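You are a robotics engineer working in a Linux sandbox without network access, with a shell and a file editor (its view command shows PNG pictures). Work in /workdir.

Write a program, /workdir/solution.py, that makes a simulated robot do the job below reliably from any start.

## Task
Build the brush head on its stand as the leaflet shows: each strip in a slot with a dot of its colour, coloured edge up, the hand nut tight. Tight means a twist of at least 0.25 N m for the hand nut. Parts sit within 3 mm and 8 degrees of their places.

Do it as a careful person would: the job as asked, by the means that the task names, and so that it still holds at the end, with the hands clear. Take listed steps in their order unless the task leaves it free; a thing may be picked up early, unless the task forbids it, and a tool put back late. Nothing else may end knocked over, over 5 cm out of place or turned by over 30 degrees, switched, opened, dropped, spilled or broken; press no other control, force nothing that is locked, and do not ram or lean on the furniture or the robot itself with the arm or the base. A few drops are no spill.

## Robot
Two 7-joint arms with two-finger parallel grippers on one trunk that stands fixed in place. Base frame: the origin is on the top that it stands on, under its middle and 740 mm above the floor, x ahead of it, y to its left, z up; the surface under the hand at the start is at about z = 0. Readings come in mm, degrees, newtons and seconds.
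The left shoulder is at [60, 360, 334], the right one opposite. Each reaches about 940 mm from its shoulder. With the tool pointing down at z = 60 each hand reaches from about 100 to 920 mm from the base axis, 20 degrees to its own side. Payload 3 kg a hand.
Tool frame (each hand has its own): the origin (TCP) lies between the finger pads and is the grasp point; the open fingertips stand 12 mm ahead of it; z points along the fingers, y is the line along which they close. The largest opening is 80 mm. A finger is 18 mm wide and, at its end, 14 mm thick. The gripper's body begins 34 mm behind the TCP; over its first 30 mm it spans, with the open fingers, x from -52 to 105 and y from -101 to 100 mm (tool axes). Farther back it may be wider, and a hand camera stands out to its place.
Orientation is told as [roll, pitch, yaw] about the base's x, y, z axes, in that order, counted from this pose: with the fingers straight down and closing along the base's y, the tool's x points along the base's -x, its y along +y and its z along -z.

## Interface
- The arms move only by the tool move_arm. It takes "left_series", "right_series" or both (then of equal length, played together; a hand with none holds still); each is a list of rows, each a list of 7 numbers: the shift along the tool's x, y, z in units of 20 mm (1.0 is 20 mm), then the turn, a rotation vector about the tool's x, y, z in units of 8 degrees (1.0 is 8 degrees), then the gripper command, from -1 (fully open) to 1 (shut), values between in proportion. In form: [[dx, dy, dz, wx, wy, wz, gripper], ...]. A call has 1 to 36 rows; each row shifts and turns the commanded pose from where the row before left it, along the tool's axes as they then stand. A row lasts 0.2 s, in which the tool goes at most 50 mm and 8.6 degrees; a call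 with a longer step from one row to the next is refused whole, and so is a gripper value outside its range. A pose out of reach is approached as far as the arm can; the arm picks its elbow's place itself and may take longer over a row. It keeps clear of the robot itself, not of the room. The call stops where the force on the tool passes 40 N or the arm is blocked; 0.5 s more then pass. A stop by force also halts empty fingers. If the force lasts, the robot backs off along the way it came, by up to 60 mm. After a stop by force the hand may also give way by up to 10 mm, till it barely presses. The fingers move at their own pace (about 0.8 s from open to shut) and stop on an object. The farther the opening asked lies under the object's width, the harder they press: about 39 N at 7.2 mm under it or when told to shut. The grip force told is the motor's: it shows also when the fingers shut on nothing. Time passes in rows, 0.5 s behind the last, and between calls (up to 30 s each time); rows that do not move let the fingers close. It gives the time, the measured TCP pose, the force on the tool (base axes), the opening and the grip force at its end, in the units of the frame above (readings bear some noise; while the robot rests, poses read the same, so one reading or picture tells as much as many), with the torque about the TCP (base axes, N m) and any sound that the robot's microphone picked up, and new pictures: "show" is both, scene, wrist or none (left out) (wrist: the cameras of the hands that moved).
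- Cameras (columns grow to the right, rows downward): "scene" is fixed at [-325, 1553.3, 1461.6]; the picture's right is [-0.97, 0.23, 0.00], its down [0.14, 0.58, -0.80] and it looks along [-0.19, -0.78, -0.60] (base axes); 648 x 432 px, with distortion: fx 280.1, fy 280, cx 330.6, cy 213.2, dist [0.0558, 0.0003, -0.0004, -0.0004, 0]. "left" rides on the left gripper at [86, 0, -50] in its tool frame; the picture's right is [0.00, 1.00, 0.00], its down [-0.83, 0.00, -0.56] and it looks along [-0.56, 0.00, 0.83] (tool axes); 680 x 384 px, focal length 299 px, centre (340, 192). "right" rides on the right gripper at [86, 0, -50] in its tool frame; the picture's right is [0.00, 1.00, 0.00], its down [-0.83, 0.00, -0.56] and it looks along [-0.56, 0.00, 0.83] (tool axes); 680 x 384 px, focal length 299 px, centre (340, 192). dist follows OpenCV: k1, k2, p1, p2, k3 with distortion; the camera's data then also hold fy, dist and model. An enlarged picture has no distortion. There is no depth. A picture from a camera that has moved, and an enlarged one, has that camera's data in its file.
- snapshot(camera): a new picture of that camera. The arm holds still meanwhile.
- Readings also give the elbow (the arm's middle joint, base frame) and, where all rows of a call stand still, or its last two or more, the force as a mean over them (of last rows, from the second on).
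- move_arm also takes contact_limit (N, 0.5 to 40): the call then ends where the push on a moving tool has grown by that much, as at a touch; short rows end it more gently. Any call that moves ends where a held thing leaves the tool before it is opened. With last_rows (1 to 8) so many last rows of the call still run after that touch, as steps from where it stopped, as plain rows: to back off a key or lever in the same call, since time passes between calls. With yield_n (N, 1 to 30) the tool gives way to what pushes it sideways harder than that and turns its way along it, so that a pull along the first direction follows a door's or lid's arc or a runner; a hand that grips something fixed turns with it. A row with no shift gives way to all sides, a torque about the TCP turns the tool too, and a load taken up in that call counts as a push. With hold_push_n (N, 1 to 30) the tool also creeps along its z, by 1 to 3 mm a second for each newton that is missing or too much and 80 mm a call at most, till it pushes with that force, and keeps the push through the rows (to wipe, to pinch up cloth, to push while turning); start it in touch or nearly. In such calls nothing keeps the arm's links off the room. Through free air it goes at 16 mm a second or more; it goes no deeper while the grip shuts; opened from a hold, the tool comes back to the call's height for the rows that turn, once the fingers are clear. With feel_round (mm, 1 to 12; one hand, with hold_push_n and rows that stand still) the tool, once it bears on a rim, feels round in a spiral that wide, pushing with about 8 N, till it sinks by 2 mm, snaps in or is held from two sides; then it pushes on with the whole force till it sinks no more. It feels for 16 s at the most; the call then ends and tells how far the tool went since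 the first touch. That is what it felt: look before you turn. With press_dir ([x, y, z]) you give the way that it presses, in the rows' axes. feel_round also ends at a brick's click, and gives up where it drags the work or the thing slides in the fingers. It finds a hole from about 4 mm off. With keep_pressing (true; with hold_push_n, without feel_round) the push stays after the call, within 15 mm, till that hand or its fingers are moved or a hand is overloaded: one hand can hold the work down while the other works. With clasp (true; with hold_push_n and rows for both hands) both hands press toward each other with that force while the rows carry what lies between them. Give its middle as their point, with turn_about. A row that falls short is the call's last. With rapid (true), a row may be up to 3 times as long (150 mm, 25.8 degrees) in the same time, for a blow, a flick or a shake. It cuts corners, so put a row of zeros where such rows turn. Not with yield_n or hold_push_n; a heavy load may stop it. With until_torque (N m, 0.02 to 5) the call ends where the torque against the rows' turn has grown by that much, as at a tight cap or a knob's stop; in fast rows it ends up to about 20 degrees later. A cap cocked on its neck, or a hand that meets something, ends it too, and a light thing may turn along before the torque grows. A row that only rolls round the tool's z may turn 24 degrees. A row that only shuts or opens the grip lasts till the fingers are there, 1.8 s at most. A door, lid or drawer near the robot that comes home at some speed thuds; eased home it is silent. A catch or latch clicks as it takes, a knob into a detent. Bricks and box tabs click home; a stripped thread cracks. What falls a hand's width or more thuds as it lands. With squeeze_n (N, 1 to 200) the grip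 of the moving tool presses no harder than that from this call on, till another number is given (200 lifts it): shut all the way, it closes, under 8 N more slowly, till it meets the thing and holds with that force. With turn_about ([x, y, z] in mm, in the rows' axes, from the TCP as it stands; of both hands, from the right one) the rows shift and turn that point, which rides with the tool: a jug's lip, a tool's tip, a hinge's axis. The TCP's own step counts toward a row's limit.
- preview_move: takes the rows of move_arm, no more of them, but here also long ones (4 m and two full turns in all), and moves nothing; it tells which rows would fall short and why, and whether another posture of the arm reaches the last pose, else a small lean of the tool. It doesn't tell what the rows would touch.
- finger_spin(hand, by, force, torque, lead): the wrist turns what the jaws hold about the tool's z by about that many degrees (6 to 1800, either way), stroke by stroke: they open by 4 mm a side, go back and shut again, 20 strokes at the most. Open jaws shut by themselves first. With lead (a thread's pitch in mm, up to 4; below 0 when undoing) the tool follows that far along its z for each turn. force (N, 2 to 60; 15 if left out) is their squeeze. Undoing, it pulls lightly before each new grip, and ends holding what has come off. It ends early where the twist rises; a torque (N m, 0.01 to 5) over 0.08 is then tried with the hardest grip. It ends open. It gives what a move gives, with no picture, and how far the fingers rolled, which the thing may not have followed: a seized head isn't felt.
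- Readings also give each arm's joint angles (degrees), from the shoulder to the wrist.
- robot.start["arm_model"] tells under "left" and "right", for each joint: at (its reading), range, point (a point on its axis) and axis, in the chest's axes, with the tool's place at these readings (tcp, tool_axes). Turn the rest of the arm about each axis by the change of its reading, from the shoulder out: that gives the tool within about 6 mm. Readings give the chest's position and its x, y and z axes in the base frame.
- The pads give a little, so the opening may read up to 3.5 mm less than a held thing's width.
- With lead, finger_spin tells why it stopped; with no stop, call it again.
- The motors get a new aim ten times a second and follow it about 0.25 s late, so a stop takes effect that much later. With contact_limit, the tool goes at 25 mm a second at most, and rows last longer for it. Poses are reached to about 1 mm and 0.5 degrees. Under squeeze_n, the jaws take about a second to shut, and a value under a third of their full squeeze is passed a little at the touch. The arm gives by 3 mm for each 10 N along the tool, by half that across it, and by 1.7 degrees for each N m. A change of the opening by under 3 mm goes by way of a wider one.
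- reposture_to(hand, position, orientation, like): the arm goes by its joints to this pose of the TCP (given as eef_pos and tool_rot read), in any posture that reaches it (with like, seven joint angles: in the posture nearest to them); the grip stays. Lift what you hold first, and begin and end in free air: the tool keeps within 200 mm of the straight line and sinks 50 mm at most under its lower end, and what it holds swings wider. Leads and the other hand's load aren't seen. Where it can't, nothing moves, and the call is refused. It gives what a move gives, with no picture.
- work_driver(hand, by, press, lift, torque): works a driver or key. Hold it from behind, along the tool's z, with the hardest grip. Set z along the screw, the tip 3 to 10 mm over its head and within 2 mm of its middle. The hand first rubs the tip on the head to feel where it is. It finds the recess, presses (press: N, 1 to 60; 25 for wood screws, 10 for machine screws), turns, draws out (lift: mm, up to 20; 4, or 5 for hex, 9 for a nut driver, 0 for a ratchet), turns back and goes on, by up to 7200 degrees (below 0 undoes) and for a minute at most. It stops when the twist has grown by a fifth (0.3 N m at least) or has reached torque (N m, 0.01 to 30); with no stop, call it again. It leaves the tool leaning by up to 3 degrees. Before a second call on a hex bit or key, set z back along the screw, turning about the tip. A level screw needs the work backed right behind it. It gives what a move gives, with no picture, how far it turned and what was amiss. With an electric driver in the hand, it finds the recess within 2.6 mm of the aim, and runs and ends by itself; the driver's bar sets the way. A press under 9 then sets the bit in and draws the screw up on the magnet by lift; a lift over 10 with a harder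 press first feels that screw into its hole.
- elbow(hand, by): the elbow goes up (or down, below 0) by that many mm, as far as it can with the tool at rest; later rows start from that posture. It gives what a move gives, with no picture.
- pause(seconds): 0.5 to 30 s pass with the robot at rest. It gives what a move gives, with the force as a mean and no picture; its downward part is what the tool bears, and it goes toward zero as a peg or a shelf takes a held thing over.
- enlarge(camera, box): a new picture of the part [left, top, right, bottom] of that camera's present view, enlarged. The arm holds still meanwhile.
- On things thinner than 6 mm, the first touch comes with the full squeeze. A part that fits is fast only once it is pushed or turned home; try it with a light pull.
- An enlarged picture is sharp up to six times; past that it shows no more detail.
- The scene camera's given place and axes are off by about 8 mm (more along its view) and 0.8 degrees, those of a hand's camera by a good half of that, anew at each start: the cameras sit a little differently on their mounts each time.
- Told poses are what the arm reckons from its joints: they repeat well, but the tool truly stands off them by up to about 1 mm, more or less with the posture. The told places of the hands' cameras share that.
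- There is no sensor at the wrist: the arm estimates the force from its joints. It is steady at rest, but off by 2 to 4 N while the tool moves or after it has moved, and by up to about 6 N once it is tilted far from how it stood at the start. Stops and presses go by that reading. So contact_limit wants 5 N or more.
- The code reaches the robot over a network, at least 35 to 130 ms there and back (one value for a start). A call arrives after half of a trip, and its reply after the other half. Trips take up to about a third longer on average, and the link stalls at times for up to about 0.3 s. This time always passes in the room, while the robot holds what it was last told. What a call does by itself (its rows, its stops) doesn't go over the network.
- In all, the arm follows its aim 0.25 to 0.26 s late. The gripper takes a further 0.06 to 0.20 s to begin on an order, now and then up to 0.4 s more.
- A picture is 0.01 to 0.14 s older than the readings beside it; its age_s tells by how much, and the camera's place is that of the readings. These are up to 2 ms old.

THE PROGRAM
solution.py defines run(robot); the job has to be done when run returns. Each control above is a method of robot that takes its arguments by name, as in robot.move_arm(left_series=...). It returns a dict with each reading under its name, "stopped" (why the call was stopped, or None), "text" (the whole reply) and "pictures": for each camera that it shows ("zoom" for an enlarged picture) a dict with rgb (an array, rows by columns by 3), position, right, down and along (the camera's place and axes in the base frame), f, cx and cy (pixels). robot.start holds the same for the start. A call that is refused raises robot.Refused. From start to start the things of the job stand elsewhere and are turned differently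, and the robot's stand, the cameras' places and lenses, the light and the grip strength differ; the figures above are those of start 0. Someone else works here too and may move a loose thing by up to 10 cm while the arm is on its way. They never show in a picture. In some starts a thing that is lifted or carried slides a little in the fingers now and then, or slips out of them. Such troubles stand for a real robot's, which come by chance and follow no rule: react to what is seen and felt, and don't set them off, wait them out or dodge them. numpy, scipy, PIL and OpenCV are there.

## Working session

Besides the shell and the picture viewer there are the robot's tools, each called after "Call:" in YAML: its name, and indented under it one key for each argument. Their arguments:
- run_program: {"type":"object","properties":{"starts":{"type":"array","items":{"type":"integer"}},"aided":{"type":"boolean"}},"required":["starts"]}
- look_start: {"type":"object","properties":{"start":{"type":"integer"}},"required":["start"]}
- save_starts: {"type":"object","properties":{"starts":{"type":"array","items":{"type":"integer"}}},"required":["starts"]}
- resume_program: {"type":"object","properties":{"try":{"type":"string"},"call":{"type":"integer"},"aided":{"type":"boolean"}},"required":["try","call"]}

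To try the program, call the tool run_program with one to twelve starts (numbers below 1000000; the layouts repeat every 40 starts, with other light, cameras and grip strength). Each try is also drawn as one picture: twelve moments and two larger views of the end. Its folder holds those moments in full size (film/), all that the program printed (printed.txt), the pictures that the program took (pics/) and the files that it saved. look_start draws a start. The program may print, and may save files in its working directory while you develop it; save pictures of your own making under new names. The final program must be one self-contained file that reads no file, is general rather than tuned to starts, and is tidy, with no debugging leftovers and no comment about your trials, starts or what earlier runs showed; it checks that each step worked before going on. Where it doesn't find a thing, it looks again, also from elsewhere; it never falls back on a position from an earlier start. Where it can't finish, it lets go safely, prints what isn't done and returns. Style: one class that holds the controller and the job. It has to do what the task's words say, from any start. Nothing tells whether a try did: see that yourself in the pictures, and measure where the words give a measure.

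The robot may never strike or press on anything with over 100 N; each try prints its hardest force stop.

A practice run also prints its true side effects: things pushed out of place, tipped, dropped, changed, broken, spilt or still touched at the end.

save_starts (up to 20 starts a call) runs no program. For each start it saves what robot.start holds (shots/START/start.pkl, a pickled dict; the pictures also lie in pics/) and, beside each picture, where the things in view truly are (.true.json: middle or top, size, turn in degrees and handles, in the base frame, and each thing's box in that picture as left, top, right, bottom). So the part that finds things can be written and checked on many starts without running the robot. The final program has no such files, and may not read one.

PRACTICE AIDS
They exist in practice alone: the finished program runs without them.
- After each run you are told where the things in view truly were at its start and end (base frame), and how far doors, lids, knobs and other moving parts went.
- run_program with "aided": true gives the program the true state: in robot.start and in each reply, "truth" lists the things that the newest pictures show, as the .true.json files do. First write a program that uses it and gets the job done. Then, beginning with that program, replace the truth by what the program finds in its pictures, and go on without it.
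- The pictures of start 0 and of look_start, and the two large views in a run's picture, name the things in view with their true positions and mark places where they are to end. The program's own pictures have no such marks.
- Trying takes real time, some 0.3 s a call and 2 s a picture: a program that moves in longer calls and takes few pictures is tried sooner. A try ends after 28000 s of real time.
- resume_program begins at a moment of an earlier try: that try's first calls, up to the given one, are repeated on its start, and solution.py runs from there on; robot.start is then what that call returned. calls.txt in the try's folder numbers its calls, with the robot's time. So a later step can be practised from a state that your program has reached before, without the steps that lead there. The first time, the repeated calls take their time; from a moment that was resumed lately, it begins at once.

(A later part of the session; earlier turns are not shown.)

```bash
        part, self.held = self.held, None
        part.pose = self.tcp(part.hand) @ part.in_hand
        self.forget(part)
        self.set_jaws(part.hand, self.width_in(part.kind, part.in_hand) + (7 if part.kind in COLOURS else 11))

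    def set_down(self):
        """Puts the part in the hand on a free spot and looks how it lies there."""
        part, hand = self.held, self.held.hand
        for attempt in range(8):
            ways = self.plan_set_down(hand, part, part.in_hand) if self.holds() else []
            if not ways or not (self.enter(ways[0]) and self.move(hand, ways[0].path[1], 25)) or not self.holds():
                continue
            start, near, last = ways[0].path
            self.settle(hand)
            before = part.in_hand
            if self.holds() and self.look_in_hand() and part.in_hand[:3, 2] @ before[:3, 2] < 0.995 and attempt < 4:
                continue
            if self.move(hand, shift(z=16) @ last, 10, contact_limit=8):
                self.move(hand, last, 2, contact_limit=6)
            if self.holds() and (self.tcp(hand)[2, 3] < last[2, 3] + 9 or attempt == 7):
                self.let_go()
                self.move(hand, self.aim[hand] @ shift(z=-35), 8)
                self.move(hand, start)
                self.examine(part.kind, part.pose[:3, 3] + (20 * Z if part.kind == "hub" else 0))
                return
            self.setbacks += [(hand, last @ turn(Z, yaw)) for yaw in range(0, 360, 30)]
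            self.move(hand, near, 15)
        if self.holds():
            raise RuntimeError(f"found no place to put the {NAMES[part.kind]} down")

    def shift_part(self, part):
        """Brings a part that lies awkwardly to a place where it lies better."""
        ways = self.plan_shift(part)
        if not ways:
            self.forget(part)
        elif self.pick(part, ways[0]):
            self.look_in_hand()
            self.set_down()
EOF
python3 - <<'EOF'
def between(f,a,b,new):
    s=open(f).read(); i=s.index(a); k=s.index(b,i); open(f,'w').write(s[:i]+new+s[k:])
def sub(f,a,b):
    s=open(f).read(); assert a in s,(f,a); open(f,'w').write(s.replace(a,b))
J='/workdir/src/70_job.py'
sub(J,'''        self.find_leaflet(shots)
        return shots

    def find_leaflet(self, shots):
        self.leaflet = self.spot_leaflet(shots)
''','''        self.leaflet = self.spot_leaflet(shots)
        return shots
''')
sub(J,'''        self.find_leaflet(shots)
        ring = inv(shift(z=15) @ DOWN) @ np.eye(4)
        self.builders = [hand for hand in HANDS if self.plan_mount(hand, "ring", ring)]''','''        self.leaflet = self.spot_leaflet(shots)
        self.builders = [hand for hand in HANDS if self.plan_mount(hand, "ring", DOWN)]''')
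sub(J,'''estimate(hub.pose, (2, 2, 0.8, 0.4, 0.4, 4), "hub")''','''estimate(hub.pose, (2, 2, 0.3, 0.3, 0.3, 4), "hub")
        fresh.prior = shift(*hub.pose[:2, 3], self.stand.pose[2, 3] + HUB_MIDDLE) @ turn(Z, yaw_of(hub.pose))''')
sub('/workdir/src/10_head.py','PLATE, COLLAR, SHOULDER, TIP = 18.0, 30.0, 126.0, 146.0','PLATE, COLLAR, HUB_MIDDLE, SHOULDER, TIP = 18.0, 30.0, 79.2, 126.0, 146.0')
between(J,'    def lower_onto(','    def tighten(','''    def lower_onto(self, seat):
        """Lowers the held part toward its seat by feel; tells whether it went on far enough to be let go."""
        part, hand = self.held, self.held.hand
        kind, base, half = part.kind, self.stand.pose[2, 3], self.drop_of(part.kind, seat)
        _, over, last = self.mount_path(kind, seat, part.in_hand)
        bottom = (last @ part.in_hand)[2, 3] - half

        def with_bottom_at(height):
            return shift(z=max(height - bottom, 0)) @ last

        if kind in COLOURS:
            entry = seat[2, 3] + half + 1
            inside, enough = entry - 9, entry - 25
        else:
            entry, inside = base + TIP, base + SHOULDER - 6
            enough = {"nut": entry - 3.5, "washer": entry - 8}.get(kind, max(base + SHOULDER - 10, bottom + 3))
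        if (self.move(hand, over, 25) and self.move(hand, with_bottom_at(entry + 12), 14)
                and self.move(hand, with_bottom_at(inside), 1.8, contact_limit=7) and inside > bottom):
            self.move(hand, last, 3.5, contact_limit=12)
        if not self.holds() or (self.tcp(hand) @ part.in_hand)[2, 3] - half < enough:
            return True
        self.move(hand, over, 12)
        return False

''')
between(J,'    def is_seated(','    def choose(','''    def find_on_stand(self, hand, kind, seat):
        """The part on its seat or stuck somewhere over it, or None if the picture shows neither."""
        shot = self.close_shot(hand, seat[:3, 3] + self.drop_of(kind, seat) * Z, 55)
        spins = {"nut": range(0, 45, 5), "hub": (-4, 0, 4)}.get(kind, [0])
        pose = self.rank_poses(shot, kind, [seat @ turn(Z, spin) for spin in spins], 0)[0][1]
        part = estimate(pose, (1, 1, 0.5, 1.2, 1.2, 4), kind)
        self.fit([shot], [part], (2, 1.2, 0.7))
        if part.share < 0.8:
            reach = 50 if kind in COLOURS else self.stand.pose[2, 3] + TIP + self.drop_of(kind, seat) - seat[2, 3]
            spins = {"nut": spins, "hub": range(-40, 41, 8)}.get(kind, [0])
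            poses = [seat @ shift(z=lift) @ turn(Z, spin) for lift in np.arange(3, reach, 2.0) for spin in spins]
            raised = estimate(self.rank_poses(shot, kind, poses, 1)[0][1], (1, 1, 2, 5, 5, 4), kind)
            self.fit([shot], [raised], (2, 1.2, 0.7))
            part = raised if raised.share > part.share + 0.08 else part
        return part if part.share > 0.55 and part.seen >= 20 else None

    def check_seat(self, hand, kind, seat):
        """Looks whether a part has come down to its seat, and notes it as built or as loose."""
        part = self.find_on_stand(hand, kind, seat)
        for yaw in (60, -60):
            if part is None or part.pose[2, 3] > seat[2, 3] + 2:
                viewer = self.go_look([hand], seat[:3, 3], 230, 15, yaw)
                part = self.find_on_stand(viewer, kind, seat) if viewer else part
        if part is None:
            return False
        if part.pose[2, 3] > seat[2, 3] + 2:
            self.loose.append(part)
            return False
        part.pose = part.pose if kind == "hub" else seat
        if kind == "hub":
            part.pose[2, 3] = seat[2, 3]
        self.built.append(part)
        return True

    def go_to_stand(self):
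        """Carries the held part to a view of the stand; gives the way on from there, or None."""
        part = self.held
        for _ in range(4):
            ways = self.plan_mount(part.hand, part.kind, part.in_hand) if self.holds() and self.look_in_hand() else []
            if not ways:
                return None
            if self.enter(ways[0]):
                return ways[0]
        return None

    def mount_held(self):
        """Puts the part in the hand on the stand; tells whether it sits there."""
        part, hand, kind = self.held, self.held.hand, self.held.kind
        way = None
        for nudge in NUDGES:
            way = way or self.go_to_stand()
            if way is None:
                break
            self.move(hand, way.path[0], 25)
            self.settle(hand)
            planned = part.in_hand
            if not (self.holds() and ((kind in COLOURS and self.look_at_hub(hand)) or self.look_at_stand(hand))
                    and self.look_in_hand() and part.in_hand[:3, 2] @ planned[:3, 2] > 0.995):
                way = None
                continue
            seat = self.seats(kind)[way.index]
            if self.lower_onto(seat @ shift(*nudge) @ shift(LEAD_IN * (kind in COLOURS))):
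                return self.leave_on_stand(part, way, seat)
        if self.holds():
            self.set_down()
        return False

    def leave_on_stand(self, part, way, seat):
        """Lets go of a part that is on its way down, a nut after tightening it, and checks that it is seated."""
        hand = part.hand
        tight = part.kind != "nut" or (self.held is not None and self.tighten(hand))
        if self.held is not None:
            self.let_go()
        self.move(hand, shift(z=way.path[1][2, 3] - self.aim[hand][2, 3]) @ self.aim[hand], 15)
        self.move(hand, way.path[0], 25)
        self.settle(hand)
        if not tight:
            raise RuntimeError("the hand nut did not come tight")
        return self.check_seat(hand, part.kind, seat)

''')
between(J,'    def choose(','    def withdraw(','''    def choose(self, kind):
        """The loose part of this kind to use next, with the ways to fetch it."""
        parts = self.loose_parts(kind)
        if kind in COLOURS:
            parts.sort(key=lambda part: (part.pose[2, 2] < 0.9, part.pose[0, 3]))
        elif len(parts) > 1:
            parts.sort(key=self.stays_in_reach)
        return parts[0], self.plan_fetch(parts[0])

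    def do_step(self, kind):
        """Mounts one part; finds parts again that have moved or fallen."""
        for _ in range(16):
            needed = STEPS[len(self.built):].count(kind)
            if len(self.loose_parts(kind)) < needed and self.last_seen is not None:
                self.search(kind, needed, self.last_seen, 1)
                self.last_seen = None
            if not self.loose_parts(kind) and not self.search(kind, 1, self.stand.pose[:3, 3]):
                raise RuntimeError(f"found no {NAMES[kind]}")
            part, ways = self.choose(kind)
            if not ways:
                self.shift_part(part)
            elif self.pick(part, ways[0]) and self.mount_held():
                return
        raise RuntimeError(f"could not mount the {NAMES[kind]}")

''')
sub(J,"        if self.held is not None and self.holds():\n            self.set_down()","        if self.holds():\n            self.set_down()")
sub('/workdir/src/10_head.py','SLOT_RADIUS = 46.8','SLOT_RADIUS, LEAD_IN = 46.8, 0.7')
sub('/workdir/src/10_head.py','self.last_seen = np.array([300.0, 0, 0])','self.last_seen = None')
s=open('/workdir/src/50_find.py').read(); i=s.index('    def search(')
s=s[:i]+'''    def search(self, kind, count, near, rounds=3):
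        """Looks round the point, then over the whole bench, till count loose parts of the kind are known."""
        places = [(-60, 200), (-60, -200), (-150, 0), (90, 0), (40, 330), (40, -330), (-170, 250), (-170, -250)]
        places = apply(self.board, np.array([[x, y, 0.0] for x, y in places]))
        views = [[(near * [1, 1, 0], 400, 0, 0), (near * [1, 1, 0], 330, 20, 70), (near * [1, 1, 0], 330, 20, -70)],
                 [(place, 380, 0, 0) for place in places], [(place, 330, 25, 70) for place in places]]
        for view in sum(views[:rounds], []):
            shots = self.wide_look(HANDS, *view)
            if shots and self.look_for(kind, shots, count, 3):
                return True
        return False
'''
open('/workdir/src/50_find.py','w').write(s)
s=open('/workdir/dev/hook.py').read().replace("leave_on_stand is_seated","leave_on_stand check_seat find_on_stand")
open('/workdir/dev/hook.py','w').write(s)
s=open('/workdir/dev/t_plan2.py').read().replace("j.upright_in_hand(a[0].in_hand)","j.settled(k,a[0].in_hand)").replace('m[0].seat','m[0].index').replace("print(); p.pose","print('shift',w(j.plan_shift(p))); p.pose")
open('/workdir/dev/t_plan2.py','w').write(s)
EOF
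sed -i 's/> is_seated/> find_on_stand/' dev/lg.sh; sed -i 's/< is_seated -> False/< check_seat -> False/' dev/ins.py
cd dev; cat > t_rs.py <<'EOF'
from rep import *
ims=[]
for n,c in ((51,(409,255,37)),(51,(379,228,32)),(54,(259,-147,37)),(61,(380,220,30)),(61,(409,255,37)),(63,(380,222,30)),(63,(409,255,37))):
    j,s=replay('016_start0',n); j.loose=[p for p in j.loose if np.linalg.norm(p.pose[:3,3]-c)>15]
    t=time.time(); p=j.recognise(s,'red',np.array(c,float)); print(n,'%.1fs'%(time.time()-t),p and (p.pose[:3,3],p.pose[:3,2],round(p.share,2),p.seen))
    ims.append(overlay(j,s,[p] if p else [],1,1.3))
sheet(ims,3,'/workdir/pics/m1.png',0.65)
EOF
python3 t_rs.py; (timeout 500 python3 t_plan2.py 0 2 22 12 26 > /tmp/p1.txt 2>&1 &) ; timeout 500 python3 t_plan2.py 23 28 35 39 > /tmp/p2.txt 2>&1; sleep 10; cat /tmp/p1.txt /tmp/p2.txt | grep -E "==|NONE|False|Error|line|c[3-9][0-9]"
```

```text
51 0.7s None
51 0.7s None
54 0.6s (array([ 260.65, -146.56,   36.09]), array([-0.17,  0.3 , -0.94]), np.float32(0.78), 84)
61 0.6s (array([380.11, 227.72,  31.93]), array([ 0.96, -0.02,  0.28]), np.float32(0.89), 89)
61 0.6s (array([422.25, 257.22,  35.51]), array([-0.33, -0.08,  0.94]), np.float32(0.66), 65)
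63 0.7s (array([379.98, 228.13,  32.21]), array([ 0.96, -0.01,  0.29]), np.float32(0.97), 88)
63 0.7s None
== 0 [365.49  95.01  11.48] leaflet [135.16  55.05 -11.48] ['left', 'right']
flange [-162.  284.    2.] t20 NONE 0.2s False shift r c18 lean25 yaw173 2.0s
ring [ 73. -97.   9.] t0 r c27 lean20 yaw120 0.6s False shift r c18 lean15 yaw120 2.6s
nut [ -23. -281.    9.] t0 NONE 0.1s True shift l c0 lean0 yaw-135 1.3s
== 2 [365.    44.94  11.58] leaflet [150.92  47.82 -11.58] ['left', 'right']
ring [126. -94.   3.] t90 NONE 0.0s False shift r c43 lean8 yaw-9 3.3s
nut [-213. -179.   -4.] t0 NONE 0.2s True shift l c0 lean0 yaw-90 1.5s
== 22 [365.36  94.98  11.51] leaflet [148.39   6.02 -11.51] ['left', 'right']
ring [126.  22.   3.] t90 NONE 0.0s False shift l c39 lean17 yaw-8 2.8s
nut [-189.   18.   -4.] t0 NONE 0.1s True shift r c0 lean0 yaw0 1.3s
== 12 [365.78  95.49  11.74] leaflet [126.42 -55.16 -11.74] ['left', 'right']
nut [-109.  155.    8.] t0 NONE 0.2s True shift r c0 lean0 yaw0 1.6s
== 26 [365.04  95.03  11.58] leaflet [150.21  11.97 -11.58] ['left', 'right']
ring [-171.  186.    2.] t25 NONE 0.4s False shift r c20 lean15 yaw156 3.6s
nut [113.  62.   3.] t41 NONE 0.0s False shift r c16 lean12 yaw-11 1.8s
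== 23 [365.59 394.16  11.75] leaflet [140.04  18.   -11.75] ['left']
flange [-202.   67.   -8.] t0 NONE 0.5s False shift NONE 1.3s
washer [-116.   46.   10.] t0 r c20 lean20 yaw135 3.1s False shift r c18 lean15 yaw135 3.0s
nut [-196.  149.   -4.] t0 NONE 0.2s False shift l c17 lean30 yaw45 1.3s
red [ 84. 161.  25.] NONE 2.7s | shift l c0 lean0 yaw0
blue [  84. -159.   25.] l c39 lean12 yaw-89 3.2s | l c29 lean12 yaw136
== 28 [364.96 144.67  11.5 ] leaflet [136.27  19.86 -11.5 ] ['left', 'right']
ring [-190.  112.   -3.] t0 NONE 0.5s False shift r c22 lean15 yaw180 3.2s
nut [-106. -191.    9.] t0 NONE 0.1s True shift l c0 lean0 yaw0 1.1s
blue [  86. -160.   25.] l c32 lean11 yaw-90 1.7s | l c11 lean0 yaw135
== 35 [364.48  95.17  11.59] leaflet [129.25  29.2  -11.59] ['left', 'right']
ring [-193.  245.   -4.] t0 NONE 0.3s False shift NONE 1.4s
nut [-114.  193.    8.] t0 NONE 0.2s True shift r c8 lean0 yaw135 1.0s
== 39 [365.05 494.61  11.58] leaflet [128.57 -34.98 -11.58] ['left']
flange [-214.  -21.   -8.] t0 NONE 0.4s False shift l c29 lean45 yaw60 1.9s
nut [  30. -261.    8.] t0 NONE 0.1s True shift r c0 lean0 yaw90 1.3s
red [ 86. 160.  25.] NONE 2.6s | shift l c0 lean1 yaw0
blue [  86. -161.   25.] NONE 1.9s | shift l c2 lean1 yaw0
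```

```bash
cd /workdir && wc -l src/*.py && cat src/10_head.py && cat src/20_motion.py
```

```text
  114 src/10_head.py
  382 src/20_motion.py
   71 src/30_camera.py
  198 src/40_fit.py
  314 src/50_find.py
  315 src/60_grasp.py
  269 src/70_job.py
 1663 total
"""Builds the sanding brush head on its stand with two arms and their hand cameras.

Lengths are in mm and angles in degrees; poses are 4 x 4 matrices in the base frame.
"""
from types import SimpleNamespace as Record

import cv2
import numpy as np
from scipy.spatial.transform import Rotation

HANDS = ("left", "right")
X, Y, Z = np.eye(3)
DOWN = np.diag([-1.0, 1.0, -1.0, 1.0])
PARKED = np.array([0.0, -30, 0, 80, 0, 80, 0])
CARRY_HEIGHT = 215.0
WOBBLE = (0.3, 0.3, 0.3, 0.04, 0.04, 0.04)

# The kit, from the leaflet and the parts' sizes. Radius and height of the round parts:
ROUND = {"ring": (16.0, 16.0), "flange": (28.0, 8.0), "hub": (29.0, 50.0), "washer": (15.0, 4.0), "nut": (20.0, 16.0)}
BORE = {"ring": 9.15, "flange": 9.1, "washer": 5.35, "nut": 5.4}
CHAMFER = {"ring": 0.17, "flange": 0.26, "washer": 0.08, "nut": 0.1}
DOT_RADIUS = 13.17
STRIP = np.array([58.0, 9.4, 49.5])
COLOURS = ("red", "blue")
STEPS = ("ring", "flange", "hub") + ("red",) * 4 + ("blue",) * 4 + ("flange", "ring", "washer", "nut")
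NAMES = {"ring": "spacer ring", "flange": "end flange", "hub": "hub", "red": "red strip", "blue": "blue strip",
         "washer": "washer", "nut": "hand nut"}
THREAD_PITCH, TIGHT = 1.5, 0.5
# Heights over the underside of the stand:
PLATE, COLLAR, HUB_MIDDLE, SHOULDER, TIP = 18.0, 30.0, 79.2, 126.0, 146.0
BOARD_TOP, POST_TOP = 12.0, 20.0
GRID = 2.0
SLOT_RADIUS, LEAD_IN = 46.8, 0.7
MOST_LEAN = 53

# How many mm of its height the pads should cover on each part, best first.
OVERLAPS = {"ring": (14, 11, 8), "flange": (6.4, 5.2, 9, 13), "hub": (24, 18, 12), "washer": (7.5, 6, 2.6), "nut": (12, 9.5, 7),
            "red": (19, 14.5, 10.5, 7.8), "blue": (19, 14.5, 10.5, 7.8)}
# How far a part may lean in the fingers and still be mounted without a new grip.
MOST_PITCH = {"ring": 24, "flange": 16, "hub": 16, "washer": 24, "nut": 4, "red": 40, "blue": 40}
# Offsets along the seat's x and y for further tries when a part doesn't go on.
NUDGES = ((0, 0), (0.8, 0), (-0.8, 0), (0, 0.9), (0, -0.9), (1.6, 0), (-1.6, 0), (0.8, 0.9), (0.8, -0.9))


def shift(x=0.0, y=0.0, z=0.0):
    pose = np.eye(4)
    pose[:3, 3] = x, y, z
    return pose


def turn(axis, angle):
    pose = np.eye(4)
    pose[:3, :3] = Rotation.from_rotvec(np.multiply(axis, angle), degrees=True).as_matrix()
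    return pose


def apply(pose, points):
    return points @ np.swapaxes(pose[..., :3, :3], -1, -2) + pose[..., None, :3, 3]


def unit(vectors):
    return vectors / np.maximum(np.linalg.norm(vectors, axis=-1, keepdims=True), 1e-9)


def tilt_of(pose):
    return np.degrees(np.arccos(np.clip(pose[..., 2, 2], -1, 1)))


def yaw_of(pose):
    return np.degrees(np.arctan2(pose[..., 1, 0], pose[..., 0, 0]))


def ramp(values, start, end):
    return np.clip((values - start) / (end - start), 0, 1)


def wrap(angle, period=360.0):
    return (angle + period / 2) % period - period / 2


def estimate(pose, sigma, kind=None):
    """An uncertain pose, with the spread of its shifts and turns along its own axes."""
    return Record(kind=kind, pose=pose, prior=pose, sigma=np.array(sigma, float), share=0.0, seen=0)


inv = np.linalg.inv


class BrushHeadJob:
    """The controller of both arms and the job that they do."""

    def __init__(self, robot):
        self.robot = robot
        self.now = robot.start
        self.arm = {hand: self.read_arm_model(hand) for hand in HANDS}
        self.aim = {hand: self.tcp(hand) for hand in HANDS}
        self.jaw = {hand: 80.0 for hand in HANDS}
        self.lens = {hand: estimate(np.eye(4), (5, 5, 5, 0.8, 0.8, 0.8)) for hand in HANDS}
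        self.mount = {hand: inv(self.tcp(hand)) @ self.told_camera(self.now["pictures"][hand]) for hand in HANDS}
        self.frame = np.shape(self.now["pictures"]["left"]["rgb"])[:2]
        self.focal = self.now["pictures"]["left"]["f"]
        self.wood = {}
        self.parked = set()
        self.builders = HANDS
        self.held = None
        self.board = None
        self.leaflet = None
        self.stand = None
        self.loose = []
        self.built = []
        self.setbacks = []
        self.last_seen = None
        self.outlines = {}

    # ------------------------------------------------------------------ kinematics

    def read_arm_model(self, hand):
        model, chest = self.now["arm_model"][hand], np.array(self.now["chest position"])
        axes = unit(np.array(model["axis"]))
        tool = shift(*(np.array(model["tcp"]) + chest))
        tool[:3, :3] = Rotation.from_matrix(np.array(model["tool_axes"]).T).as_matrix()
        low, high = np.array(model["range"]).T
        points = np.array(model["point"]) + chest
        return Record(at=np.array(model["at"]), low=low, high=high, points=points, shoulder=points[0], axes=axes,
                      cross=np.array([np.cross(np.eye(3), axis) for axis in axes]), tool=tool)

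    def forward(self, hand, joints):
        """Tool poses, and a point and the direction of each joint's axis, for rows of joint angles."""
        arm = self.arm[hand]
        angles = np.radians(joints - arm.at)[..., None, None]
        turns = np.eye(3) + np.sin(angles) * arm.cross + (1 - np.cos(angles)) * (arm.cross @ arm.cross)
        link = np.tile(np.eye(4), (len(joints), 1, 1))
        points, axes = [], []
        for i in range(7):
            points.append(link[:, :3, :3] @ arm.points[i] + link[:, :3, 3])
            axes.append(link[:, :3, :3] @ arm.axes[i])
            link[:, :3, :3] = link[:, :3, :3] @ turns[:, i]
            link[:, :3, 3] = points[-1] - link[:, :3, :3] @ arm.points[i]
        return link @ arm.tool, np.stack(points, 1), np.stack(axes, 1)

    def inverse(self, hand, poses, joints, rounds=16):
        """Damped least squares from the given postures; gives the postures and which of them reach their pose."""
        low, high = self.arm[hand].low + 2.5, self.arm[hand].high - [2.5, 2.5, 2.5, 0.8, 2.5, 2.5, 2.5]
        for _ in range(rounds):
            tool, points, axes = self.forward(hand, joints)
            twist = Rotation.from_matrix(poses[:, :3, :3] @ tool[:, :3, :3].transpose(0, 2, 1)).as_rotvec()
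            error = np.hstack([(poses[:, :3, 3] - tool[:, :3, 3]) / 300, twist])
            reached = np.linalg.norm(error, axis=1) < 0.002
            if reached.all():
                break
            jacobian = np.concatenate([np.cross(axes, tool[:, None, :3, 3] - points) / 300, axes], 2)
            weighted = jacobian * np.clip(np.minimum(joints - low, high - joints) / 4, 0.03, 1)[..., None]
            gain = np.linalg.solve(jacobian.transpose(0, 2, 1) @ weighted + 1e-4 * np.eye(6), error[..., None])
            step = np.degrees((weighted @ gain)[..., 0])
            joints = np.clip(joints + step * np.minimum(1, 25 / (np.abs(step).max(1, keepdims=True) + 1e-9)), low, high)
        return joints, reached

    def first_postures(self, hand, poses, swivel):
        """Guesses with the arm pointing at each pose, the elbow swung aside by swivel and the wrist rolled to fit."""
        arm = self.arm[hand]
        wrist = poses[:, :3, 3] - 200 * poses[:, :3, 2] - arm.shoulder
        bearing = np.degrees(np.arctan2(wrist[:, 1], wrist[:, 0])) * np.sign(arm.axes[0, 2])
        far = np.clip((np.hypot(wrist[:, 0], wrist[:, 1]) - 300) / 450, 0, 1)
        joints = np.outer(1 - far, [0, -20, 0, 160, 0, 45, 0]) + np.outer(far, [0, 45, 0, 70, 0, 65, 0])
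        joints[:, 0] = bearing + swivel * np.where(joints[:, 1] > 0, 0.7, 0.9)
        joints[:, 2] = -swivel
        tool, _, axes = self.forward(hand, joints)
        across = np.cross(tool[:, :3, 1], poses[:, :3, 1])
        roll = np.degrees(np.arctan2((across * axes[:, 6]).sum(1), (tool[:, :3, 1] * poses[:, :3, 1]).sum(1)))
        middle = (arm.low[6] + arm.high[6]) / 2
        joints[:, 6] = middle + wrap(roll - middle)
        return np.clip(joints, arm.low + 5, arm.high - 5)

    # ------------------------------------------------------------------ solids and clearance

    @staticmethod
    def solid(pose, half_x, half_y, half_z, radius=0.0):
        """A box about the pose whose upright edges are rounded outward by radius: a cylinder if it has no width."""
        return Record(pose=pose, back=inv(pose), half=np.array([half_x, half_y, half_z]), radius=radius)

    @staticmethod
    def gap(points, solids):
        """Signed distance from each point to the nearest solid."""
        nearest = np.full(points.shape[:-1], 1e3, np.float32)
        for solid in solids:
            local = points @ solid.back[:3, :3].T.astype(np.float32) + solid.back[:3, 3].astype(np.float32)
            x, y, z = np.moveaxis(np.abs(local) - solid.half.astype(np.float32), -1, 0)
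            side = np.hypot(np.maximum(x, 0), np.maximum(y, 0)) + np.minimum(np.maximum(x, y), 0) - solid.radius
            nearest = np.minimum(nearest, np.hypot(np.maximum(side, 0), np.maximum(z, 0))
                                 + np.minimum(np.maximum(side, z), 0))
        return nearest

    def part_solids(self, kind, pose):
        if kind in COLOURS:
            return [self.solid(pose, *STRIP / 2)]
        if kind == "stand":
            return [self.solid(pose @ shift(z=COLLAR / 2), 0, 0, COLLAR / 2, 22),
                    self.solid(pose @ shift(z=SHOULDER / 2), 6, 6, SHOULDER / 2),
                    self.solid(pose @ shift(z=TIP / 2), 0, 0, TIP / 2, 5)]
        return [self.solid(pose, 0, 0, ROUND[kind][1] / 2, ROUND[kind][0])]

    def rack_pose(self, colour, index):
        """Where a strip stands in its rack on the kit board."""
        return self.board @ shift(44 * index - 22, 160 if colour == "red" else -160, BOARD_TOP + STRIP[2] / 2) @ turn(Z, -90)

    def ground(self):
        """The bench, the kit board and the stand's plate."""
        bench = self.solid(shift(300, 0, -50), 1000, 2000, 50)
        return [bench] if self.board is None else [bench, self.solid(self.board, 130, 290, BOARD_TOP), self.plate()]

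    def plate(self):
        return self.solid(self.stand.pose @ shift(z=PLATE / 2), 65, 65, PLATE / 2)

    def racks(self):
        return [self.solid(self.rack_pose(colour, i) @ shift(z=-STRIP[2] / 2), 30, 11, 10) for colour in COLOURS for i in range(4)]

    def post(self):
        return self.solid(self.board @ shift(-90, 45), 0, 0, POST_TOP, 9)

    def leaflet_solid(self):
        """The leaning leaflet; as long as it isn't found, a wall where it could stand."""
        if self.leaflet is None:
            return self.solid(self.board @ shift(155) @ turn(Y, 27) @ shift(150, 0, 148), 150, 300, 152)
        return self.solid(self.leaflet @ turn(Y, 27) @ shift(150, 0, 148), 150, 222, 152)

    def fixtures(self):
        """The racks, the washer's post, the leaflet and the things of the neighbouring job."""
        if self.board is None:
            return [self.solid(shift(700, 0, 0), 250, 2000, 270), self.solid(shift(300, 0, 0), 200, 2000, 160)]
        return self.racks() + [
            self.leaflet_solid(), self.solid(self.board @ shift(-90, 45, BOARD_TOP), 20, 20, 2), self.post(),
            self.solid(self.board @ shift(-25, -620), 102, 297, 19),
            self.solid(self.board @ shift(130, -615), 16, 302, 63),
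            self.solid(self.board @ shift(300, -900), 150, 300, 280)]

    def things(self, without=()):
        """The solids of the spindle and of all known parts."""
        parts = [part for part in [self.stand] + self.loose + self.built
                 if part is not None and part is not self.held and not any(part is other for other in without)]
        return [solid for part in parts for solid in self.part_solids(part.kind, part.pose)]

    def column(self, hand):
        """The room that has to be left round the foot and the column of an arm."""
        foot = shift(*self.arm[hand].shoulder[:2])
        return [self.solid(foot @ shift(-25), 25, 0, 150, 98), self.solid(foot, 0, 0, 400, 66)]

    def trunk(self):
        return [self.solid(shift(-60), 0, 0, 1100, 50), self.solid(shift(-60), 0, 0, 40, 85)]

    def body(self):
        return self.trunk() + self.column("left") + self.column("right")

    @staticmethod
    def box_points(low, high, spacing):
        """Points on the faces of a box."""
        axes = [np.linspace(a, b, int(np.ceil((b - a) / spacing)) + 1) for a, b in zip(low, high)]
        grid = np.stack(np.meshgrid(*axes), -1).reshape(-1, 3)
        return grid[(np.isclose(grid, low) | np.isclose(grid, high)).any(1)]

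    def finger_points(self, opening):
        finger = np.vstack([self.box_points((-9, 0, -6), (9, 14, 12), 5),
                            self.box_points((-10, 9, -16), (10, 20, -14), 7),
                            self.box_points((-11, 14, -34), (11, 26, -22), 8)]) + Y * opening / 2
        return np.vstack([finger, finger * [1, -1, 1]])

    def palm_points(self):
        return np.vstack([self.box_points((-21, -100, -34), (21, 100, -34), 9),
                          self.box_points((-28, -103, -100), (28, 103, -48), 20),
                          self.box_points((-54, -18, -86), (-31, 18, -48), 10),
                          self.box_points((68, -16, -86), (107, 16, -49), 12),
                          self.box_points((30, -6, -100), (68, 6, -72), 14)])

    def part_points(self, kind, pose):
        """Points on the surface of a part."""
        solid = self.part_solids(kind, pose)[0]
        half = solid.half + [solid.radius, solid.radius, 0]
        points = self.box_points(-half, half, 8)
        if solid.radius:
            points[:, :2] /= np.maximum(1, np.hypot(points[:, 0], points[:, 1]) / solid.radius)[:, None]
        return apply(solid.pose, points)

    def link_gap(self, hand, joints):
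        """How far the links of the arm stay from the room, the trunk, its own column and the other arm."""
        tool, points, _ = self.forward(hand, joints)
        elbow, wrist, roll = points[:, 3:4], points[:, 4:5], points[:, 6:7]
        along = np.linspace(0, 1, 7)[:, None]
        links = np.concatenate([elbow + (wrist - elbow) * along, roll, (roll + points[:, 5:6]) / 2], 1)
        others = self.fixtures() + self.things() + self.trunk() + self.column(self.other(hand))
        shoulder = self.arm[self.other(hand)].shoulder
        palm = np.abs(apply(tool, np.outer(np.linspace(-70, 70, 5), Y) - 70 * Z) - shoulder)
        return np.min([self.gap(links, others).min(1) - 58, self.gap(links[:, 2:], self.column(hand)).min(1) - 52,
                       np.linalg.norm(links - shoulder, axis=2).min(1) - 198,
                       np.linalg.norm(np.maximum(palm - 62 * Y, 0), axis=2).min(1) - 130], 0)

    def hand_cost(self, poses, opening, target=None):
        """The cost of tool poses by how close the hand comes to things; infinite where it would touch."""
        shape = poses.shape[:-2]
        poses = poses.reshape(-1, 4, 4).astype(np.float32)
        fingers = apply(poses, self.finger_points(opening).astype(np.float32))
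        palm = apply(poses, self.palm_points().astype(np.float32))
        centres = poses[:, :3, 3]

        def least(points, solids, reach):
            return self.gap(points, [s for s in solids if self.gap(centres, [s]).min() < reach]).min(1)

        margins = [(least(fingers, self.ground(), 80), 1.2, 1.5),
                   (least(fingers, self.fixtures() + self.things([target]), 90), 1.5, 6.0),
                   (least(palm, self.fixtures() + self.things() + self.ground(), 170), 2.0, 8.0),
                   (least(palm, self.body(), 170), 0.0, 15.0)]
        cost = sum(np.where(gap < need, np.inf, 12 * np.clip((wish - gap) / wish, 0, 1) ** 2) for gap, need, wish in margins)
        return cost.reshape(shape)

    def setback_cost(self, hand, paths):
        """The cost of paths that pass poses where this hand has failed before."""
        cost = np.zeros(len(paths))
        for pose in (pose for who, pose in self.setbacks if who == hand):
            offsets = inv(pose) @ paths
            alike = (np.linalg.norm(offsets[..., :3, 3], axis=-1) < 20) & (np.trace(offsets, axis1=-2, axis2=-1) > 3.88)
            cost += 25 * alike.any(1)
        return cost

    def arm_cost(self, hand, paths):
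        """The cost of the best posture that follows each path, and that posture at the path's first pose."""
        arm = self.arm[hand]
        best, first = np.full(len(paths), np.inf), np.zeros((len(paths), 7))
        for swivel in (0, 30, -30, 60, -60):
            rows = np.flatnonzero(best > 8 + 0.3 * max(abs(swivel) - 30, 0))
            if not len(rows):
                break
            joints = self.first_postures(hand, paths[rows, -1], swivel)
            cost = np.zeros(len(rows))
            for k in reversed(range(paths.shape[1])):
                joints, reached = self.inverse(hand, paths[rows, k], joints)
                slack = np.minimum(joints - arm.low, arm.high - joints)
                slack[:, 3] = np.minimum(slack[:, 3], joints[:, 3] - 32)
                room = self.link_gap(hand, joints)
                here = (12 * (np.clip(1 - slack / 16, 0, None) ** 2).sum(1) + 10 * np.clip(1 - room / 25, 0, 1)
                        + 0.05 * np.abs(joints[:, 4]))
                cost = np.maximum(cost, np.where(reached & (room > 0), here, np.inf))
            cost += 0.1 * abs(swivel)
            better = cost < best[rows]
            best[rows[better]], first[rows[better]] = cost[better], joints[better]
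        return best + self.setback_cost(hand, paths), first

    def plan(self, hands, paths, costs, opening, target=None, enough=4):
        """The cheapest ways to follow one of the paths (rows of tool poses), best first."""
        paths, costs, ways = np.asarray(paths), np.asarray(costs, float), []
        order = np.argsort(costs, kind="stable")
        for begin in range(0, len(order), 150):
            rows = order[begin:begin + 150]
            if len(ways) >= enough and ways[enough // 2].cost <= costs[rows[0]] + 2:
                break
            near = self.hand_cost(paths[rows, -1], opening, target)
            rows, near = rows[np.isfinite(near)], near[np.isfinite(near)]
            for hand in hands if len(rows) else ():
                arm, joints = self.arm_cost(hand, paths[rows])
                ways += [Record(hand=hand, index=row, path=paths[row], joints=joints[i], cost=costs[row] + near[i] + arm[i],
                                checked=False) for i, row in enumerate(rows) if np.isfinite(arm[i])]
            ways.sort(key=lambda way: way.cost)
            ways = self.with_free_course(ways, opening, target, enough)
        return ways[:enough]

    def with_free_course(self, ways, opening, target, enough):
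        """Drops the leading ways on which the hand would touch something before their last pose."""
        kept = []
        for i, way in enumerate(ways):
            if len(kept) == enough:
                return kept + ways[i:]
            if not way.checked:
                course = [pose for a, b in zip(way.path, way.path[1:]) for pose in self.between(a, b, 14)[:-1]]
                way.checked = not course or np.isfinite(self.hand_cost(np.array(course), opening, target)).all()
            if way.checked:
                kept.append(way)
        return kept

    @staticmethod
    def between(start, end, step):
        """Poses along the straight way from start to end, without the start."""
        twist = Rotation.from_matrix(start[:3, :3].T @ end[:3, :3]).as_rotvec(degrees=True)
        move = end[:3, 3] - start[:3, 3]
        count = int(np.ceil(max(np.linalg.norm(move) / step, np.linalg.norm(twist) / 8, 0.5)))
        return [shift(*move * k / count) @ start @ turn(twist, k / count) for k in range(1, count + 1)]

    # ------------------------------------------------------------------ motion

    @staticmethod
    def other(hand):
        return HANDS[1 - HANDS.index(hand)]

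    def tcp(self, hand):
        pose = shift(*self.now[hand + "_eef_pos"])
        pose[:3, :3] = Rotation.from_euler("xyz", self.now[hand + "_tool_rot"], degrees=True).as_matrix()
        return pose @ DOWN

    def joints(self, hand):
        return np.array(self.now[hand + "_joint angles"], float)

    def rows(self, hand, poses):
        """The rows of move_arm that lead from the commanded pose through the poses."""
        rows, last = [], self.aim[hand]
        for pose in poses:
            step = inv(last) @ pose
            twist = Rotation.from_matrix(step[:3, :3]).as_rotvec(degrees=True)
            rows.append([float(value) for value in (*step[:3, 3] / 20, *twist / 8, 1 - self.jaw[hand] / 40)])
            last = pose
        return rows

    def move(self, hand, target, step=35.0, **options):
        """Moves the tool straight to the target; tells whether it got there without a stop."""
        self.parked.discard(hand)
        poses = self.between(self.aim[hand], target, step)
        for begin in range(0, len(poses), 36):
            batch, start = poses[begin:begin + 36], self.aim[hand]
            self.now = self.robot.move_arm(**{hand + "_series": self.rows(hand, batch)}, **options)
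            here, stop = self.tcp(hand), self.now["stopped"]
            if stop and "on the row's line" in stop:
                way = batch[-1][:3, 3] - start[:3, 3]
                share = np.clip((here[:3, 3] - start[:3, 3]) @ way / max(way @ way, 1e-9), 0, 1)
                self.aim[hand] = shift(*start[:3, 3] + share * way - batch[-1][:3, 3]) @ batch[int(share * (len(batch) - 1))]
                self.aim[hand][:3, 3] = start[:3, 3] + share * way
                return False
            if stop or np.linalg.norm(here[:3, 3] - batch[-1][:3, 3]) > 6:
                self.aim[hand] = here
                return False
            self.aim[hand] = batch[-1]
        return True

    def set_jaws(self, hand, opening):
        self.jaw[hand] = float(np.clip(opening, 0, 80))
        self.now = self.robot.move_arm(**{hand + "_series": self.rows(hand, [self.aim[hand]])})

    def in_reach(self, hand, poses):
        """Asks the robot whether the arm can follow the poses from where it stands."""
        return "fall short" not in self.robot.preview_move(**{hand + "_series": self.rows(hand, poses)})["text"]

    def reposture(self, hand, joints, pose=None):
        pose = self.forward(hand, joints[None])[0][0] if pose is None else pose
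        angles = Rotation.from_matrix((pose @ DOWN)[:3, :3]).as_euler("xyz", degrees=True)
        try:
            self.now = self.robot.reposture_to(hand=hand, position=pose[:3, 3].tolist(), orientation=angles.tolist(),
                                               like=joints.tolist())
        except self.robot.Refused:
            return False
        self.parked.discard(hand)
        arrived = not self.now["stopped"] and np.linalg.norm(self.tcp(hand)[:3, 3] - pose[:3, 3]) < 4
        self.aim[hand] = pose if arrived else self.tcp(hand)
        return arrived

    def sweep_is_free(self, hand, start, end):
        """Whether the hand and its load stay clear of the room while the joints go evenly from start to end."""
        poses = self.forward(hand, np.linspace(start, end, 16))[0]
        points = [self.finger_points(self.jaw[hand])[::4], self.palm_points()[::2]]
        if self.held is not None and self.held.hand == hand:
            points.append(self.part_points(self.held.kind, self.held.in_hand))
        gaps = self.gap(apply(poses, np.vstack(points)), self.ground() + self.fixtures() + self.things()).min(1)
        return gaps.min() > min(20.0, gaps[0] - 3, gaps[-1] - 3)

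    def swing(self, hand, joints, pose=None):
        """Goes by the joints to a posture, over a raised posture if the direct way is barred."""
        start = self.joints(hand)
        if self.sweep_is_free(hand, start, joints) and self.reposture(hand, joints, pose):
            return True
        for share in (0.25, 0.5, 0.8):
            start = self.joints(hand)
            over = (start + joints) / 2
            over[1:6] += share * (PARKED - over)[1:6]
            if self.sweep_is_free(hand, start, over) and self.sweep_is_free(hand, over, joints):
                return self.reposture(hand, over) and self.reposture(hand, joints, pose)
        return False

    def rise(self, hand, height=CARRY_HEIGHT):
        """Lifts the tool to the height, backing out along its fingers if it cannot go straight up."""
        here = self.aim[hand]
        lift = height - here[2, 3]
        if lift < 3:
            return
        ways = [shift(z=lift) @ here, here @ shift(z=lift / min(here[2, 2], -0.5))]
        self.move(hand, next((way for way in ways if self.in_reach(hand, [way])), ways[0]))

    def park(self, hand):
        if hand not in self.parked:
            self.rise(hand)
            if not (self.swing(hand, PARKED) or self.swing(hand, PARKED)):
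                raise RuntimeError(f"the {hand} arm cannot get out of the way")
            self.parked.add(hand)

    def enter(self, way):
        """Brings the arm to the first pose of a planned way; tells whether it can follow the rest."""
        self.park(self.other(way.hand))
        self.rise(way.hand, min(CARRY_HEIGHT, way.path[0][2, 3]))
        if self.swing(way.hand, way.joints, way.path[0]) and (len(way.path) == 1 or self.in_reach(way.hand, way.path[1:])):
            return True
        if not self.now["stopped"] or "left the tool" not in self.now["stopped"]:
            self.setbacks.append((way.hand, way.path[0]))
        return False
```

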